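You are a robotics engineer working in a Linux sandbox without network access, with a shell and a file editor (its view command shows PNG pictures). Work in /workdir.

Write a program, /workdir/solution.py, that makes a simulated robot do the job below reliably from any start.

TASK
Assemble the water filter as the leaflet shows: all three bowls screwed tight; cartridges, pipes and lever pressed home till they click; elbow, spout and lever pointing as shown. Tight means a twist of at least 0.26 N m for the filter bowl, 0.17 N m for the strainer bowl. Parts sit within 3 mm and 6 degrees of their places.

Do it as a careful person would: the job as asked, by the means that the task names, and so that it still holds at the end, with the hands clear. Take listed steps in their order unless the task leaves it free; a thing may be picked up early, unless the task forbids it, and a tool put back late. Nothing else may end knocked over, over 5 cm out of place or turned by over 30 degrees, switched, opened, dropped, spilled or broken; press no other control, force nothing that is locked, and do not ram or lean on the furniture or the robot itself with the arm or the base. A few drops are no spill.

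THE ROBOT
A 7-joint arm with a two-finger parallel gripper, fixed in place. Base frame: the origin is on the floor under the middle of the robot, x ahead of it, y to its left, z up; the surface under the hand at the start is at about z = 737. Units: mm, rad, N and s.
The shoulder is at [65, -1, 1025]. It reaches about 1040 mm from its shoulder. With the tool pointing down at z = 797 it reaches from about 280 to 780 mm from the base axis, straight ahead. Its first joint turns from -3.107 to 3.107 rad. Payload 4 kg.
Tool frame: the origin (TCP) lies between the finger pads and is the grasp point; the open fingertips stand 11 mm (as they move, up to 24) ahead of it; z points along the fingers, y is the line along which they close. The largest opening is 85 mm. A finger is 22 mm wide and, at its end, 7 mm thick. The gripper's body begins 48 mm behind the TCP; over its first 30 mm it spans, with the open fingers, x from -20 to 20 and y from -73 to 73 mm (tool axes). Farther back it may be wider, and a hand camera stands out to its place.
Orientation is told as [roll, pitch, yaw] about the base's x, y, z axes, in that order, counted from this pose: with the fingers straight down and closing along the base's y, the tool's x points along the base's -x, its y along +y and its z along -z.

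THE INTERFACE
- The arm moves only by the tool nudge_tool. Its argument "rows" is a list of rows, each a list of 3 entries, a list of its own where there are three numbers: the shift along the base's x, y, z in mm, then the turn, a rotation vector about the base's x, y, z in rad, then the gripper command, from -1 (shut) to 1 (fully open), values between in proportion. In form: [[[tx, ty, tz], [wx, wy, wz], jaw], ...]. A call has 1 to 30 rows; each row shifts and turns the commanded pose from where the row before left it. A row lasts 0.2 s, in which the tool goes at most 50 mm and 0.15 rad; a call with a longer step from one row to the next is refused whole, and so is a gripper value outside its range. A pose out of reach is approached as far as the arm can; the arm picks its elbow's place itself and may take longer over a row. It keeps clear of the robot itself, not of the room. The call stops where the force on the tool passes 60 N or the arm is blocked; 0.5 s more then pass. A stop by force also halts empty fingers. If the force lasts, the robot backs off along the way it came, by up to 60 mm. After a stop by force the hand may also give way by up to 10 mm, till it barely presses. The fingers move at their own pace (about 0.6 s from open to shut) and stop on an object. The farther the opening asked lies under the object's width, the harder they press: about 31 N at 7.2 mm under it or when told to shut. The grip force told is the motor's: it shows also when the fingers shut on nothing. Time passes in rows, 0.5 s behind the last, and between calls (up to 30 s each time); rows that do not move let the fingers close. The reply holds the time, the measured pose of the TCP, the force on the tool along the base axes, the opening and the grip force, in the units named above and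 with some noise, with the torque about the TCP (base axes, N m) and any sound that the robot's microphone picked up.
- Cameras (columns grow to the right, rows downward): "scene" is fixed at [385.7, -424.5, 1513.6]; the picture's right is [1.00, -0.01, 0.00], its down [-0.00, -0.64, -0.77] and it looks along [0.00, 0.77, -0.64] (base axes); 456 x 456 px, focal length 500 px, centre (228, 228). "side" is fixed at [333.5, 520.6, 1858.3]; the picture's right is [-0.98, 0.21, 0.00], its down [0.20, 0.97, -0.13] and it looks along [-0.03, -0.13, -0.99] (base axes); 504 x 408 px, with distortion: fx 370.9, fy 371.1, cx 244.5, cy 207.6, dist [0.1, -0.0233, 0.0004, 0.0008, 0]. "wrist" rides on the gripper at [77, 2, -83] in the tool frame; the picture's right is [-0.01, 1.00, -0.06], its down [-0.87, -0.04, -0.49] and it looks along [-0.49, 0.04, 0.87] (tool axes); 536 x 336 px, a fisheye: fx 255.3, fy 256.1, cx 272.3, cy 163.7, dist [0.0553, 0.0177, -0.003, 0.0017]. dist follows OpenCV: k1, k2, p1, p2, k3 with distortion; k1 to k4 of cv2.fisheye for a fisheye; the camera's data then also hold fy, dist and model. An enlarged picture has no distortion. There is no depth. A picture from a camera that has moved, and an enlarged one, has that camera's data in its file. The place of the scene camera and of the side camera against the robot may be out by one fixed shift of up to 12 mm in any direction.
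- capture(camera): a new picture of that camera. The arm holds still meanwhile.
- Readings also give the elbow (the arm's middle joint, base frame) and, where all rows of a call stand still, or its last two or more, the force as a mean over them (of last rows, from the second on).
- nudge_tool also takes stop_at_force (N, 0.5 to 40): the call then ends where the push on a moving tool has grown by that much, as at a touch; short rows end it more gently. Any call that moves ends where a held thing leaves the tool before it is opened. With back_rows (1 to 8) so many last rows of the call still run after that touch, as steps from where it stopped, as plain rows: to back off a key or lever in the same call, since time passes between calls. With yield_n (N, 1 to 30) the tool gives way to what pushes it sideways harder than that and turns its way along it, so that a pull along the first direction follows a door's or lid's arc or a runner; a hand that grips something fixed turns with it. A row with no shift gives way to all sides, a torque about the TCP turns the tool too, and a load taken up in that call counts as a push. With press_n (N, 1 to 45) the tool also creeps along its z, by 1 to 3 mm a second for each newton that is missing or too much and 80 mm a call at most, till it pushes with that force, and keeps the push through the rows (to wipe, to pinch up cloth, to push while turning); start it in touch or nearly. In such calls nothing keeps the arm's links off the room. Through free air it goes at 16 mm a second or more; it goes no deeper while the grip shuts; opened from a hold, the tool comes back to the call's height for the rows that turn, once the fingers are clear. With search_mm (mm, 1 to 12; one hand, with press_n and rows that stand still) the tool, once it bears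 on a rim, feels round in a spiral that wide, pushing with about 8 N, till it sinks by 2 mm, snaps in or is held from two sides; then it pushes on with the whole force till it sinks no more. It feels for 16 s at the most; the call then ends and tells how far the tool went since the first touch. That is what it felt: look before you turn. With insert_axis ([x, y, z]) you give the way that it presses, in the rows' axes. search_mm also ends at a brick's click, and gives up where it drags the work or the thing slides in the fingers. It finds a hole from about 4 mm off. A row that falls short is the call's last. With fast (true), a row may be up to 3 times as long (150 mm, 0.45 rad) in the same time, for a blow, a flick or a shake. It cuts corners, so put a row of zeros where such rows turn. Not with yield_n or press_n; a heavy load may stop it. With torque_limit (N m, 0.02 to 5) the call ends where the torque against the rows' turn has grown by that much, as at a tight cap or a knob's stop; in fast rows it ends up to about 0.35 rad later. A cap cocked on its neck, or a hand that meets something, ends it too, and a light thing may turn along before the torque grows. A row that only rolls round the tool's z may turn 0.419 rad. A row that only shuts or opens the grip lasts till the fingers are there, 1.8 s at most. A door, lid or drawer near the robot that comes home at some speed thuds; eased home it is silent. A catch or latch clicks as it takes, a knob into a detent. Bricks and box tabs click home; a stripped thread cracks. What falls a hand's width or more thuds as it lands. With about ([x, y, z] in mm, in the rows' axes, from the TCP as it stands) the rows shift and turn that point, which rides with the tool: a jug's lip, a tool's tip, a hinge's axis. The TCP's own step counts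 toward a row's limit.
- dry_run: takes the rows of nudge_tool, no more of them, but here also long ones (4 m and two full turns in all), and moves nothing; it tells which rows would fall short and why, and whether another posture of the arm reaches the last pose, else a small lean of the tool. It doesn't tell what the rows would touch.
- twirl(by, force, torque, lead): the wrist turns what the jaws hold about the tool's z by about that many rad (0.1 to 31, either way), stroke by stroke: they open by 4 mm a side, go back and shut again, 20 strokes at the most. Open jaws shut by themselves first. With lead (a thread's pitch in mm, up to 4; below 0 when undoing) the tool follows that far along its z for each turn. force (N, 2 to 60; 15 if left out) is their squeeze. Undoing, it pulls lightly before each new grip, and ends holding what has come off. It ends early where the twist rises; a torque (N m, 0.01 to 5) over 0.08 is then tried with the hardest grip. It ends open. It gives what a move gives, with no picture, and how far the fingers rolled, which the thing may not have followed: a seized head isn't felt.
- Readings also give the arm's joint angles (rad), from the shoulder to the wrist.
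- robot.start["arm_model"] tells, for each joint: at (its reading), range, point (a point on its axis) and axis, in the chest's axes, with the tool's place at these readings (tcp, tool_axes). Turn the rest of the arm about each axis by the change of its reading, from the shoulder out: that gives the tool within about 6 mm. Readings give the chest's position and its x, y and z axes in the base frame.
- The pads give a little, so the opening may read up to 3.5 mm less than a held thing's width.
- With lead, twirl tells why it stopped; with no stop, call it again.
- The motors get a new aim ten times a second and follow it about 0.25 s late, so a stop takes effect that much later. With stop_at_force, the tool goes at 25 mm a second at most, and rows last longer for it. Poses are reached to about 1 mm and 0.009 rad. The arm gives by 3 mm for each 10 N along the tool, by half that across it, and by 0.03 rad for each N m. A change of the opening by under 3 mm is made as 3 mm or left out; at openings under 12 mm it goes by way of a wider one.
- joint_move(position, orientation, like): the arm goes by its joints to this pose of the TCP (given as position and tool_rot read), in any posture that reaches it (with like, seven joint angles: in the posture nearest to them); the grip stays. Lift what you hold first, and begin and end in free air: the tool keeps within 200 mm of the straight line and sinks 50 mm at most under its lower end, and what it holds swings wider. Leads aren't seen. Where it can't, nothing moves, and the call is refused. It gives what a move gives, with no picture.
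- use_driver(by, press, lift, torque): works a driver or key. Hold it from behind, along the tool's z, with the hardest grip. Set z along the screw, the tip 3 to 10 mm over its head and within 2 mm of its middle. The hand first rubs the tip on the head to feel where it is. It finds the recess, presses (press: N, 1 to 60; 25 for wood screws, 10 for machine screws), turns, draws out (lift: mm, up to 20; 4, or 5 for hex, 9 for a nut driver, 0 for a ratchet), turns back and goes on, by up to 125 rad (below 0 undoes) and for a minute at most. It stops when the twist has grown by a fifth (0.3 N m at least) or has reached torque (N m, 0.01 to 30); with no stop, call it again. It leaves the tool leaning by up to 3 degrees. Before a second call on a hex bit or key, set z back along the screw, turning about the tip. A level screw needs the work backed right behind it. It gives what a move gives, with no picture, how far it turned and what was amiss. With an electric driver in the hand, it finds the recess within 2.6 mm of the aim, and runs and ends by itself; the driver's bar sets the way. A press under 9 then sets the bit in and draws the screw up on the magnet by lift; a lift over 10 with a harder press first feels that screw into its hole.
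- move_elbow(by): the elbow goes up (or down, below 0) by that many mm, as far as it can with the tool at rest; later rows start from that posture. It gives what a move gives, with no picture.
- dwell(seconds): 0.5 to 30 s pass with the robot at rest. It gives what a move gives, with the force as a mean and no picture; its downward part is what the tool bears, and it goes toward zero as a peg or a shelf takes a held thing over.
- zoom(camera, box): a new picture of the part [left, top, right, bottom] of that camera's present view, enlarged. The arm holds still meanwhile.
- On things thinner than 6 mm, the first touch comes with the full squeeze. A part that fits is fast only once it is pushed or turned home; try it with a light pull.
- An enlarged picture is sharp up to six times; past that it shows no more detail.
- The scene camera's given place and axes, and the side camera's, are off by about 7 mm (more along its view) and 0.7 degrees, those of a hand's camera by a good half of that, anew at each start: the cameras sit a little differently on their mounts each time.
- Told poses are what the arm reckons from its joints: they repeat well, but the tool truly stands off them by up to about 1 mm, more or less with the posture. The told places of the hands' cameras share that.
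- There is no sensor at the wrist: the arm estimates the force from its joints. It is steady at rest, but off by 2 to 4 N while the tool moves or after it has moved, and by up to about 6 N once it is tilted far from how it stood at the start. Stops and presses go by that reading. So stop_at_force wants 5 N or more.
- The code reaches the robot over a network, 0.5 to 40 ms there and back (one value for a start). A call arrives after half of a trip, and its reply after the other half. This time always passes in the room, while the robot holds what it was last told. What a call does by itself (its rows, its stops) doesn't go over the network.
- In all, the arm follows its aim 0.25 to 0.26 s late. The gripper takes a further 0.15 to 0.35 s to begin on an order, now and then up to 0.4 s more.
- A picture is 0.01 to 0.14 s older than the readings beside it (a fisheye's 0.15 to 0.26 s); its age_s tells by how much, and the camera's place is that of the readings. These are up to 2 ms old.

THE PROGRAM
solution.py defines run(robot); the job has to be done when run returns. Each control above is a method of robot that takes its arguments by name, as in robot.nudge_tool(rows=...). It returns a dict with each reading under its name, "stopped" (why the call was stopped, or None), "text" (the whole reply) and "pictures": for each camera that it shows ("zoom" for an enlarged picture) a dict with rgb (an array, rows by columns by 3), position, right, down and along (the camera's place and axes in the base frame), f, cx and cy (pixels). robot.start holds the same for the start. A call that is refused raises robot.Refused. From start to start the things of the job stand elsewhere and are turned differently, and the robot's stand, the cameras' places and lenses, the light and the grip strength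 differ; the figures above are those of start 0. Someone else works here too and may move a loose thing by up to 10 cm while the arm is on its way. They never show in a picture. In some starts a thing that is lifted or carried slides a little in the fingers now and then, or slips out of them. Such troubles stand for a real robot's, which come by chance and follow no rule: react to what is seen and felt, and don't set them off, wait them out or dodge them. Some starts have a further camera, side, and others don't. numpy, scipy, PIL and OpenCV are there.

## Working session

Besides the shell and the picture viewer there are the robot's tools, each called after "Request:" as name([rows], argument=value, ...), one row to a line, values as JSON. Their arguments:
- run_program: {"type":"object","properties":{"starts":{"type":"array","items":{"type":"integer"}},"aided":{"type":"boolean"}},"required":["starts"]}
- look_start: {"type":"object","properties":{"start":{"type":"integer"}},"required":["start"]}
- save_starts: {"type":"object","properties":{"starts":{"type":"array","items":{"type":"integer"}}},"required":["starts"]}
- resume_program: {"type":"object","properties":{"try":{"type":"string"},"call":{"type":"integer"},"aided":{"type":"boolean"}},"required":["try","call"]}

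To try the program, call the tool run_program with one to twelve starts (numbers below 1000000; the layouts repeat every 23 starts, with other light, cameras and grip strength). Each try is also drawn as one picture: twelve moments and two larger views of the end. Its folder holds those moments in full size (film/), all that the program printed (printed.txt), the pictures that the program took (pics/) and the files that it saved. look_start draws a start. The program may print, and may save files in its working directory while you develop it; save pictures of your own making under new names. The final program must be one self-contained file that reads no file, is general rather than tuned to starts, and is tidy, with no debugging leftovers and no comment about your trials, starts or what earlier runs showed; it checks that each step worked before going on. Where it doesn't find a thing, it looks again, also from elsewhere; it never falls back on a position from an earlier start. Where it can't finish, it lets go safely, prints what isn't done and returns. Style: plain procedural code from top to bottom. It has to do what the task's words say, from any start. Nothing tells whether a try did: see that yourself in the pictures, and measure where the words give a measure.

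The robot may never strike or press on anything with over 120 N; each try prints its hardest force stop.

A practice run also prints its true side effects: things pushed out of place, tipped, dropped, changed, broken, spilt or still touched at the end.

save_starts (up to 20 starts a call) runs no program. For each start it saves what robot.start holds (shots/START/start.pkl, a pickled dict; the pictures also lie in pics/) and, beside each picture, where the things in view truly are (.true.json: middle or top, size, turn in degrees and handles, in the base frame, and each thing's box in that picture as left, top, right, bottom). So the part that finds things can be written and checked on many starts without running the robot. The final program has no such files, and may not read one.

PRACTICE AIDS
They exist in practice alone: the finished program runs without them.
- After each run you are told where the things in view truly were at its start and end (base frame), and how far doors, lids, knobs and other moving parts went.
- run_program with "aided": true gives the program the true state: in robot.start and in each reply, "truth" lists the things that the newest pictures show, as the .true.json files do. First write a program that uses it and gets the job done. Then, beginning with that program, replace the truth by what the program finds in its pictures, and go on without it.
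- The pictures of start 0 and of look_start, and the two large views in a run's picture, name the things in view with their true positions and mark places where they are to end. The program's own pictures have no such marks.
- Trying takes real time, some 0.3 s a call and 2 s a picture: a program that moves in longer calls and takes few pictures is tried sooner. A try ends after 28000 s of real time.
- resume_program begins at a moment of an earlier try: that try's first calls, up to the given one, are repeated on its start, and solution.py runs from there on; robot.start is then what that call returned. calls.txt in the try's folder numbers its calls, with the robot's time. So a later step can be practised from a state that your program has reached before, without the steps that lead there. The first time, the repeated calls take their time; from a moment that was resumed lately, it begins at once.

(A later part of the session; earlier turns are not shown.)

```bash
    job.held, job.within = part, inverse(job.tool) @ where
    job.load = np.column_stack([carry(job.within, part.kind.balls[:, :3]), part.kind.balls[:, 3]])
    part.racked = part.seated = False
    set_pose(job, part, None)


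def held_pose(job):
    return job.tool @ job.within


def roomy_opening(job, part, tool, width):
    """The widest opening, within reason, at which the fingers clear what is round a part."""
    tools = np.array([shifted(tool, way_out(tool) * height) for height in (0, 20, 40)])
    for spare in (22, 16, 12):
        opening = min(width + spare, FULL_OPENING)
        balls = np.vstack([finger_balls(opening), hand_balls(job, opening)])
        if gaps_of(job, balls, tools, (part.name, "table")).min() > 5:
            return opening
    return width + 8


def reach_for(job, part, where, grip):
    """Brings the open fingers round a part, with a last look on the way. Gives the part's pose, or None."""
    tool = where @ grip.hold
    set_jaws(job, roomy_opening(job, part, tool, grip.width))
    if not travel(job, shifted(tool, way_out(tool) * 60)):
        return None
    rest(job)
    view = snap(job, part.last, part.kind.size + 15)
    seen, share = fit_pose([view], part.kind, where, (0.7, 0.7, 0.01, 0.001, 0.001, 0.02), screens_for(job, part.name))
    if share < 0.36:
        return None
    if not glide(job, seen @ grip.hold, 12, stop_at_force=9):
        rise(job)
        return None
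    return seen


def take(job, part, move):
    """Grips a part and lifts it. False if it isn't there, or isn't held."""
    where = reach_for(job, part, move.start, move.grip)
    if where is None:
        return False
    set_jaws(job, move.grip.width - {"seal ring": 2.2, "strainer gauze": 5}.get(part.name.rstrip(" 12"), FULL_OPENING))
    if abs(job.opening + 1 - move.grip.width) > 4:
        set_jaws(job, max(job.opening, move.grip.width) + 10)
        rise(job)
        return False
    hold(job, part, where)
    job.gripped = job.opening
    glide(job, shifted(job.aim, Z * 60), 10)
    return True


def see_in_hand(job):
    """Measures how the held part sits between the fingers. False if it is no longer there."""
    rest(job)
    kind, where = job.held.kind, held_pose(job)
    if job.opening < job.gripped - 4 and job.opening < (job.jaw + 1) * FULL_OPENING / 2 + 1.5:
        return False
    middle = carry(where, kind.balls[:, :3].mean(0))
    views = [snap(job, middle, kind.size + 25)] + second_view(job, middle, kind.size + 25)
    pads = carry(job.tool, 14 * Z)
    poses = [turned_about(where, pads, job.tool[:3, 1] * angle) for angle in sorted(np.arange(-8, 9) * 0.06, key=abs)]
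    shifts = lattice((-15, 16, 2.5), (0, 1), (-15, 16, 2.5)) @ job.tool[:3, :3].T
    where, share = fit_among(views, kind, poses, shifts, (1.5, 0.5, 1.5, 0.01, 0.05, 0.01), screens_for(job, job.held.name),
                             job.tool)
    if share > 0.38:
        hold(job, job.held, where)
    return share > 0.38


def let_go(job):
    """Opens the fingers and lifts them off the part."""
    part, where = job.held, held_pose(job)
    set_jaws(job, roomy_opening(job, part, job.tool, job.opening + 1))
    job.held, job.load = None, np.zeros((0, 4))
    set_pose(job, part, where)
    rise(job)


def give_up_for_lost(job):
    """Notes that the held part has left the fingers somewhere under the hand."""
    part = job.held
    part.strayed, part.last = True, np.array([*job.tool[:2, 3], job.level])
    job.held, job.load = None, np.zeros((0, 4))
    rest(job, 3)


def hover(job, goals, extra, height):
    """Brings the held part over the handiest of some poses, and makes sure how it sits. Gives that pose, or None."""
    part = job.held
    for _ in range(4):
        tools = np.array(goals) @ inverse(job.within)
        turning = [np.linalg.norm(difference(job.tool, tool)[1]) for tool in tools]
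        costs = pose_costs(job, part, tools, job.opening) + extra + 0.05 * np.array(turning)
        usable = (k for k in np.argsort(costs)[:5] if np.isfinite(costs[k]))
        best = next((k for k in usable if plan_way(job, shifted(tools[k], Z * height)) is not None), None)
        if best is None:
            return None
        arrived = travel(job, shifted(tools[best], Z * height))
        if not see_in_hand(job):
            give_up_for_lost(job)
            return None
        if arrived and apart(part.kind, held_pose(job), shifted(goals[best], Z * height)) < 5:
            return goals[best]
    return None


def lead_to(job, where, step=12.0, **options):
    """Takes the held part straight to a pose."""
    return glide(job, where @ inverse(job.within), step, **options)


def lay_down(job, goals=()):
    """Lays the held part on the worktop: at one of some poses, or else at a free spot."""
    part = job.held
    goal = hover(job, goals, 0.0, 25) if len(goals) else None
    if goal is None and job.held:
        goals = [like for spot in free_spots(job, part) for where in rests_at(job, part, spot) for like in likenesses(part, where)]
        goal = hover(job, goals, 0.0, 25) if goals else None
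    if goal is not None:
        if lead_to(job, shifted(goal, 5 * Z), stop_at_force=8):
            lead_to(job, shifted(goal, -0.5 * Z), 1.2, stop_at_force=7)
        let_go(job)


E
cat > src/90_steps.py <<'E'
# ---------------------------------------------------------------- the leaflet's steps

def step(kind, place, how, mouth, rest_at=DECK, home=DECK, over=None, yaws=None, twist=0.0):
    """A part's seat. Its foot meets the seat at the height `mouth`, is let go at `rest_at` and ends at `home`;
    before that it has to pass `over` what stands there."""
    return Record(kind=kind, place=place[:2], how=how, mouth=mouth, rest_at=rest_at, home=home, over=over or mouth,
                  yaws=yaws, twist=twist)


STEPS = [
    step("seal ring", NECKS[0], "lay", 48.8, 38),
    step("seal ring", NECKS[1], "lay", 48.8, 38),
    step("white cartridge", NECKS[0], "click", 48.8),
    step("black cartridge", NECKS[1], "click", 48.8),
    step("filter bowl", NECKS[0], "screw", 48.8, 43.5, 36.7, over=128, twist=0.26),
    step("filter bowl", NECKS[1], "screw", 48.8, 43.5, 36.7, over=128, twist=0.26),
    step("strainer gauze", STRAINER_NECK, "stand", 44.7),
    step("strainer bowl", STRAINER_NECK, "screw", 44.7, 39.5, over=77, twist=0.17),
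    step("link pipe", COLLETS[1:3].mean(0), "click", 53, yaws=(0, np.pi)),
    step("inlet elbow", COLLETS[0], "click", 53, yaws=(np.pi,)),
    step("tap lever", VALVE, "click", 50.5, 38.6, 38.6, yaws=(-np.pi / 2,)),
    step("curved spout", COLLETS[3], "click", 53, yaws=(0,)),
]


def seat_pose(job, seat, height, yaw=0.0):
    return job.manifold @ pose(np.array([*seat.place, height]) * job.scale, turn(Z * yaw))


def seat_goals(job, seat):
    """The poses in which a part may be put on its seat, and what each costs. The elbow can be turned later."""
    yaws, extra = seat.yaws or np.arange(24) * np.pi / 12, 0.0
    if seat.kind == "inlet elbow":
        off = np.arange(-11, 13) * np.pi / 12
        yaws, extra = seat.yaws[0] + off, 0.4 * (off != 0) + 0.1 * np.abs(off)
    return [seat_pose(job, seat, seat.rest_at, yaw) for yaw in yaws], extra


def foot_height(job, where):
    return (where[2, 3] - job.level) / job.scale


def put_on_seat(job, seat):
    """Sets the held part on its seat, and presses it in if it is a push fit. False if it won't go."""
    for _ in range(4):
        goal = hover(job, *seat_goals(job, seat), (seat.over - seat.rest_at) * job.scale + 24)
        if goal is None:
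            return False
        yaw, middle = bearing((inverse(job.manifold) @ goal)[:3, 0]), on_manifold(job, [seat.place[0] * 0.7, 0, 45])
        if not track_manifold(job, [snap(job, goal[:3, 3], 120)] + second_view(job, middle, 130)):
            if not refind_manifold(job) or hover(job, *seat_goals(job, seat), (seat.over - seat.rest_at) * job.scale + 24) is None:
                return False
            yaw = bearing((inverse(job.manifold) @ held_pose(job))[:3, 0])
        if seat.over > seat.mouth:
            lead_to(job, seat_pose(job, seat, seat.over + 8, yaw))
            if lead_to(job, seat_pose(job, seat, seat.mouth + 10, yaw), stop_at_force=9):
                see_in_hand(job)
        if not job.reply["stopped"] and lead_to(job, seat_pose(job, seat, seat.mouth + 3, yaw), stop_at_force=9):
            job.heard = 0
            if seat.how == "lay":
                lead_to(job, seat_pose(job, seat, seat.rest_at, yaw), 1.5, stop_at_force=8)
            elif seat.how == "click":
                stand_still(job, 6, press_n=45, insert_axis=[0, 0, -1], search_mm=4)
            else:
                lead_to(job, seat_pose(job, seat, seat.rest_at - 1, yaw), 1.0, stop_at_force=7)
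                if foot_height(job, held_pose(job)) > seat.rest_at + 2:
                    stand_still(job, 2, press_n=8, insert_axis=[0, 0, -1], search_mm=4)
            if job.heard or foot_height(job, held_pose(job)) < (seat.rest_at + seat.mouth) / 2:
                return True
        glide(job, shifted(job.tool, Z * (seat.over + 15 - foot_height(job, held_pose(job))) * job.scale), 10)
    return False


def bring(job, part, seat):
    """Takes a loose part to its seat, or a stage nearer to it. True once it is on the seat."""
    if not locate(job, part):
        return False
    moves = plan_moves(job, part, *seat_goals(job, seat))
    if not moves or not take(job, part, moves[0]):
        return False
    if moves[0].final and put_on_seat(job, seat):
        let_go(job)
        part.seated = True
    elif job.held:
        lay_down(job, [] if moves[0].final else [moves[0].goal])
    return part.seated


def examine(job, part, seat):
    """Measures how a part sits on its seat. False if it isn't seen standing there."""
    views = close_views(job, part) + second_view(job, part.last, part.kind.size + 40)
    track_manifold(job, [snap(job, part.pose[:3, 3], 150)])
    where = seat_pose(job, seat, foot_height(job, part.pose), bearing((inverse(job.manifold) @ part.pose)[:3, 0]))
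    shifts = lattice((0, 1), (0, 1), (seat.home, seat.mouth + 3, 1.5)) * job.scale - Z * (where[2, 3] - job.level)
    where, share = fit_among(views, part.kind, [where @ pose(axes=turn(Z * k * 0.08)) for k in (0, -1, 1, -2, 2)], shifts,
                             (1, 1, 3, 0.02, 0.02, 0.1), screens_for(job, part.name), pose(where[:3, 3]))
    set_pose(job, part, where)
    return share > SEEN


E
python3 - <<'E'
import os; os.chdir('/workdir'); exec(open('ed.py').read())
edit('dev/harness.py',(('_snap = snap','class Spy'),'''_enlarge = enlarge
def enlarge(job, camera, middle, half):
    v = _enlarge(job, camera, middle, half)
    v.n = _N[0]
    d = dict(vars(v)); d['rgb'] = cv2.imencode('.png', v.rgb)[1]; d['camera'] = camera; d['truth'] = TRUTH.get('last')
    d['tag'] = '/'.join(f.name for f in traceback.extract_stack()[-5:-2])
    pickle.dump(d, open('v%04d.pkl' % _N[0], 'wb'))
    return v
'''),(('def truth_solids','def seat('),'''import sys, base64, zlib, traceback
def _fitter(fn):
    def fit(views, kind, guess, *a, **k):
        w, q = fn(views, kind, guess, *a, **k)
        f = sys._getframe(1); who = f.f_code.co_name
        g = guess if isinstance(guess, np.ndarray) else guess[0]
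        if who not in ('search', 'fit_among') and not (who == 'recheck' and q > 0.5):
            log('  fit %s%s v%s q=%.2f d=%s rot=%s' % (who, ' ' + f.f_locals['part'].name if who == 'recheck' else '', [v.n for v in views], q, (carry(w, kind.middle) - carry(g, kind.middle)).round(1), difference(g, w)[1].round(2).tolist()))
            for v in views:
                if q < getattr(v, 'best', 0): continue
                v.best = q; im = v.rgb[..., ::-1].copy()
                for p in project(v, carry(w, outline(kind, w, v.pose[:3, 3])[0])): cv2.circle(im, tuple(int(c) for c in np.clip(p * 8, -9e4, 9e4)), 8, (0, 255, 0), -1, cv2.LINE_AA, 3)
                cv2.imwrite('f%04d.jpg' % v.n, im)
        return w, q
    return fit
fit_pose, fit_among = _fitter(fit_pose), _fitter(fit_among)
def _traced(fn):
    def call(job, *a, **k):
        r = fn(job, *a, **k); n = fn.__name__; part = a[0] if a and hasattr(a[0], 'name') else None
        s = r if isinstance(r, (bool, np.bool_, type(None), str, float)) else 'ok'
        if n == 'plan_moves': s = [(round(float(m.cost), 1), 'tilt %.0f w %.0f' % (np.degrees(angle_between(m.grip.hold[:3, 2], -Z)), m.grip.width), m.final) for m in r[:1]]
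        if n == 'examine' and part.pose is not None:
            w = inverse(job.manifold) @ part.pose; s = '%s off %s foot %.1f tilt %.1f yaw %.1f' % (r, (w[:2, 3] / job.scale - a[1].place).round(1), w[2, 3] / job.scale, np.degrees(angle_between(w[:3, 2], Z)), np.degrees(bearing(w[:3, 0])))
        if n == 'put_on_seat' and job.held: s = '%s foot %s' % (r, ((inverse(job.manifold) @ held_pose(job))[:3, 3] / job.scale - [*a[0].place, 0]).round(1))
        if not (n in _QUIET and s is not None and s): log('>', n, part.name if part else '', s, '@%d' % _N[0])
        return r
    return call
_QUIET = ('travel', 'look_at', 'hover', 'inspect', 'reach_for', 'locate', 'take', 'see_in_hand', 'track_manifold', 'find_manifold', 'measure_manifold')
for _n in _QUIET + ('plan_moves', 'examine', 'put_on_seat', 'lay_down', 'refind_manifold', 'give_up_for_lost', 'screw_tight', 'point', 'press_home', 'make_room', 'centre_ring'):
    if _n in globals(): globals()[_n] = _traced(globals()[_n])
def checkpoint(job, name):
    d = {k: v for k, v in vars(job).items() if k not in ('robot', 'reply')}
    d['lenses'] = {k: dict(c, rgb=np.zeros(c['rgb'].shape, 'u1')) for k, c in d['lenses'].items()}
    open('c_%s.pkl' % name, 'wb').write(pickle.dumps((_N[0], d))); log('== checkpoint', name, _N[0], 'real %.0f' % (time.time() - _T0))
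_T0 = time.time()
def resumed(robot):
    n, d = pickle.loads(zlib.decompress(base64.b64decode(STATE)))
    job = Record(**d); job.robot = Spy(robot); _N[0] = n
    job.kinds = kit_shapes(job.scale)
    for p in job.parts.values(): p.kind = job.kinds[p.name.rstrip(' 12')]
    rest(job)
    return job
def peek(job, name):
    job.robot.capture(camera='scene')
    for t in TRUTH['last'] or []:
        if t['name'] in name: log('  TRUE', t['name'], (carry(inverse(job.manifold), t['centre']) / job.scale).round(1), 'foot %.1f' % ((t['foot_top_z'][0] - job.level) / job.scale), 'tilt', t['tilt'], 'yaw %.0f' % (t['yaw'] - np.degrees(bearing(job.manifold[:3, 0]))))
'''),(('def seat(',None),''))
edit('dev/xlib.py',(('def fetch','def top_tool'),''))
E
cat > dev/x1.py <<'E'
def screwtest(job, part, h, w, strokes, lead):
    t = wind(job, top_tool(job, part, h, w, 22), -2.3)
    set_jaws(job, w + 14); travel(job, shifted(t, Z * 50)); glide(job, t, 12, stop_at_force=9)
    for s in range(strokes + 3):
        set_jaws(job, w - 3)
        if s < strokes: roll(job, 4.6, 0.3, lead, torque_limit=0.25)
        else:
            o = []
            for i in range(30):
                roll(job, 0.15, 0.05, lead); o.append(int(100 * job.reply['moment'][2]))
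                if o[-1] > 60: break
            log('M', o, job.force)
            if o[-1] > 60: break
        peek(job, part.name)
        set_jaws(job, w + 10); roll(job, -4.6, 0.4)
    set_jaws(job, w + 14); rise(job); peek(job, part.name)
def run(robot):
    job = begin(Spy(robot))
    take_stock(job, learn_room(job))
    for k, seat in enumerate(STEPS):
        rest(job); checkpoint(job, str(k))
        part = [p for p in job.parts.values() if seat.kind in p.name and not p.seated][0]
        if not any(bring(job, part, seat) for _ in range(3)): continue
        examine(job, part, seat); peek(job, part.name)
        if seat.how == 'screw':
            screwtest(job, part, *((108, 53.4 * job.scale, 2) if 'filter' in part.name else (56, 36.6 * job.scale, 1)), 3)
            examine(job, part, seat)
        if 'elbow' in part.name:
            t = part.pose @ pose(Z * (46 * job.scale + fingertip(18) - 8), frame(-Z, X * np.sign(part.pose[:3, 0] @ part.last)))
            set_jaws(job, 34); travel(job, shifted(t, Z * 50)); glide(job, t, 12, stop_at_force=9); set_jaws(job, 12)
            roll(job, 0.5, 0.08, torque_limit=0.5); set_jaws(job, 34); rise(job); peek(job, part.name + 'filter manifold')
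E
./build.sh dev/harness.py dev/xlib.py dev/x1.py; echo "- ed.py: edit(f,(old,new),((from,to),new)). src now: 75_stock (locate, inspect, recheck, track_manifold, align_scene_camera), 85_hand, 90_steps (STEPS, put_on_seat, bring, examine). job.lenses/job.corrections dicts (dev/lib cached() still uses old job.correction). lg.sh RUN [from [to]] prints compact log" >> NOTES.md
```

```text
1754 solution.py
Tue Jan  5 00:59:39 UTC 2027
```

Request:
run_program(starts=[5,1,0], aided=true)

```text
start 5: the program ran to its end; ended at 1600 s after 896 calls; force stops 0; side effects: wf seal was dropped, not set down; wf bowl was turned back after it was tightened; picture: runs/016_start5/film.png
truly, at the start (base frame, mm): filter manifold middle [490.0, 183.0, 773.0], turned -46.0 degrees; seal ring middle [206.0, 324.0, 762.0], turned -46.0 degrees; seal ring middle [265.0, 263.0, 762.0], turned -46.0 degrees; strainer gauze middle [569.0, -89.0, 769.0], turned 30.0 degrees; white cartridge middle [213.0, 467.0, 763.0], turned 168.0 degrees; black cartridge middle [332.0, 412.0, 763.0], turned -24.0 degrees; filter bowl middle [91.0, 457.0, 774.0], turned 126.0 degrees; filter bowl middle [369.0, 497.0, 774.0], turned -112.0 degrees; strainer bowl middle [436.0, 63.0, 765.0], turned -132.0 degrees; link pipe middle [712.0, -4.0, 783.0], turned 129.0 degrees; inlet elbow middle [679.0, -145.0, 753.0], turned 125.0 degrees; curved spout middle [792.0, 3.0, 830.0], turned -51.0 degrees; tap lever middle [744.0, -153.0, 757.0], turned -44.0 degrees; leaflet middle [616.0, 306.0, 881.0], turned -46.0 degrees; seal rest middle [236.0, 294.0, 753.0], turned -46.0 degrees
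truly, at the end (base frame, mm): filter manifold middle [472.0, 193.0, 773.0], turned -40.0 degrees; seal ring middle [205.0, 323.0, 762.0], turned -48.0 degrees; seal ring middle [728.0, -91.0, 762.0], turned -63.0 degrees; strainer gauze middle [419.0, 267.0, 802.0], turned 156.0 degrees; white cartridge middle [477.0, 218.0, 828.0], turned 140.0 degrees; black cartridge middle [541.0, 165.0, 828.0], turned -115.0 degrees; filter bowl middle [477.0, 218.0, 845.0], turned 87.0 degrees; filter bowl middle [541.0, 165.0, 839.0], turned -167.0 degrees; strainer bowl middle [419.0, 267.0, 810.0], turned -96.0 degrees; link pipe middle [467.0, 141.0, 814.0], turned 140.0 degrees; inlet elbow middle [363.0, 247.0, 809.0], turned 177.0 degrees; curved spout middle [624.0, 112.0, 860.0], turned -41.0 degrees; tap lever middle [541.0, 75.0, 797.0], turned -39.0 degrees; leaflet middle [618.0, 313.0, 881.0], turned -46.0 degrees; pipe rack middle [767.0, -24.0, 758.0], turned -51.0 degrees

start 1: the program ran to its end; ended at 1388 s after 720 calls; force stops 0; side effects: none; picture: runs/016_start1/film.png
truly, at the start (base frame, mm): filter manifold middle [365.0, 326.0, 759.0], turned -39.0 degrees; seal ring middle [54.0, 495.0, 747.0], turned -48.0 degrees; seal ring middle [112.0, 430.0, 747.0], turned -48.0 degrees; strainer gauze middle [327.0, 185.0, 754.0], turned 39.0 degrees; white cartridge middle [189.0, 707.0, 748.0], turned -125.0 degrees; black cartridge middle [180.0, 505.0, 748.0], turned 42.0 degrees; filter bowl middle [122.0, 588.0, 760.0], turned 53.0 degrees; filter bowl middle [299.0, 669.0, 760.0], turned -122.0 degrees; strainer bowl middle [504.0, 75.0, 751.0], turned 100.0 degrees; link pipe middle [600.0, 189.0, 769.0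], turned 134.0 degrees; inlet elbow middle [729.0, 321.0, 738.0], turned -109.0 degrees; curved spout middle [679.0, 203.0, 816.0], turned -46.0 degrees; tap lever middle [567.0, 27.0, 742.0], turned 79.0 degrees; leaflet middle [495.0, 474.0, 855.0], turned -40.0 degrees; pipe rack middle [658.0, 173.0, 743.0], turned -46.0 degrees
truly, at the end (base frame, mm): filter manifold middle [368.0, 339.0, 759.0], turned -53.0 degrees; seal ring middle [380.0, 362.0, 768.0], turned -55.0 degrees; seal ring middle [431.0, 296.0, 768.0], turned -57.0 degrees; strainer gauze middle [332.0, 424.0, 788.0], turned 122.0 degrees; white cartridge middle [379.0, 363.0, 815.0], turned 127.0 degrees; black cartridge middle [430.0, 295.0, 815.0], turned -68.0 degrees; filter bowl middle [379.0, 363.0, 826.0], turned 7.0 degrees; filter bowl middle [430.0, 295.0, 826.0], turned 140.0 degrees; strainer bowl middle [332.0, 424.0, 798.0], turned 6.0 degrees; link pipe middle [351.0, 289.0, 800.0], turned 127.0 degrees; inlet elbow middle [729.0, 321.0, 738.0], turned -109.0 degrees; curved spout middle [499.0, 224.0, 847.0], turned -54.0 degrees; tap lever middle [409.0, 207.0, 783.0], turned -52.0 degrees; pipe rack middle [658.0, 173.0, 743.0], turned -46.0 degrees; leaflet middle [501.0, 477.0, 855.0], turned -42.0 degrees

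start 0: the program ran to its end; ended at 1410 s after 799 calls; force stops 0; side effects: wf dome was turned back after it was tightened; picture: runs/016_start0/film.png
truly, at the start (base frame, mm): filter manifold middle [311.0, 361.0, 764.0], turned 136.0 degrees; seal ring middle [-32.0, 541.0, 753.0], turned -27.0 degrees; seal ring middle [50.0, 498.0, 753.0], turned -27.0 degrees; strainer gauze middle [279.0, 254.0, 759.0], turned 8.0 degrees; white cartridge middle [117.0, 375.0, 754.0], turned -73.0 degrees; black cartridge middle [137.0, 548.0, 754.0], turned -146.0 degrees; filter bowl middle [171.0, 783.0, 765.0], turned 118.0 degrees; filter bowl middle [68.0, 700.0, 765.0], turned 1.0 degrees; strainer bowl middle [353.0, 152.0, 756.0], turned -77.0 degrees; link pipe middle [482.0, 188.0, 773.0], turned 123.0 degrees; inlet elbow middle [663.0, 71.0, 744.0], turned -153.0 degrees; curved spout middle [561.0, 186.0, 820.0], turned -57.0 degrees; tap lever middle [719.0, 301.0, 748.0], turned 53.0 degrees; seal rest middle [9.0, 520.0, 744.0], turned -27.0 degrees; leaflet middle [454.0, 506.0, 862.0], turned -44.0 degrees
truly, at the end (base frame, mm): filter manifold middle [302.0, 330.0, 764.0], turned 126.0 degrees; seal ring middle [242.0, 375.0, 772.0], turned -36.0 degrees; seal ring middle [292.0, 307.0, 772.0], turned -37.0 degrees; strainer gauze middle [336.0, 246.0, 793.0], turned -3.0 degrees; white cartridge middle [291.0, 307.0, 818.0], turned -23.0 degrees; black cartridge middle [242.0, 374.0, 818.0], turned -173.0 degrees; filter bowl middle [291.0, 307.0, 829.0], turned 151.0 degrees; filter bowl middle [242.0, 374.0, 829.0], turned 53.0 degrees; strainer bowl middle [336.0, 246.0, 804.0], turned -143.0 degrees; link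 pipe middle [319.0, 379.0, 804.0], turned 126.0 degrees; inlet elbow middle [421.0, 252.0, 799.0], turned -163.0 degrees; curved spout middle [175.0, 445.0, 850.0], turned 126.0 degrees; tap lever middle [263.0, 460.0, 787.0], turned 127.0 degrees; seal rest middle [9.0, 520.0, 744.0], turned -27.0 degrees; leaflet middle [454.0, 506.0, 862.0], turned -44.0 degrees; burner cap middle [-211.0, 603.0, 744.0], turned 8.0 degrees
```

```bash
cd /workdir && ls && wc -l src/*.py dev/*.py && ls runs | tail -20
```

```text
__pycache__
base.py
build.sh
dev
ed.py
lg.sh
mont.py
ortho0.py
pics
resume.sh
runs
shots
solution.py
src
start0
t1.py
tmp
   139 src/10_geom.py
   222 src/20_arm.py
    92 src/30_camera.py
    67 src/40_edges.py
   232 src/50_room.py
   102 src/60_kit.py
   188 src/70_find.py
   194 src/75_stock.py
   145 src/80_grip.py
   144 src/85_hand.py
   100 src/90_steps.py
    23 dev/collect1.py
    28 dev/collect2.py
    84 dev/harness.py
    27 dev/kin.py
    37 dev/lib.py
    52 dev/manfit.py
    20 dev/manmodel.py
     7 dev/mkcache.py
    23 dev/t_fit.py
    28 dev/t_plan.py
    28 dev/t_room.py
    19 dev/t_search.py
    31 dev/x1.py
    40 dev/x2.py
    14 dev/xlib.py
  2086 total
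008_start11
008_start2
008_start23
008_start3
008_start30
008_start4
008_start5
008_start6
008_start8
008_start9
009_start5
010_start5
011_start5
012_start5
013_start5
014_start5
015_start5
016_start0
016_start1
016_start5
```

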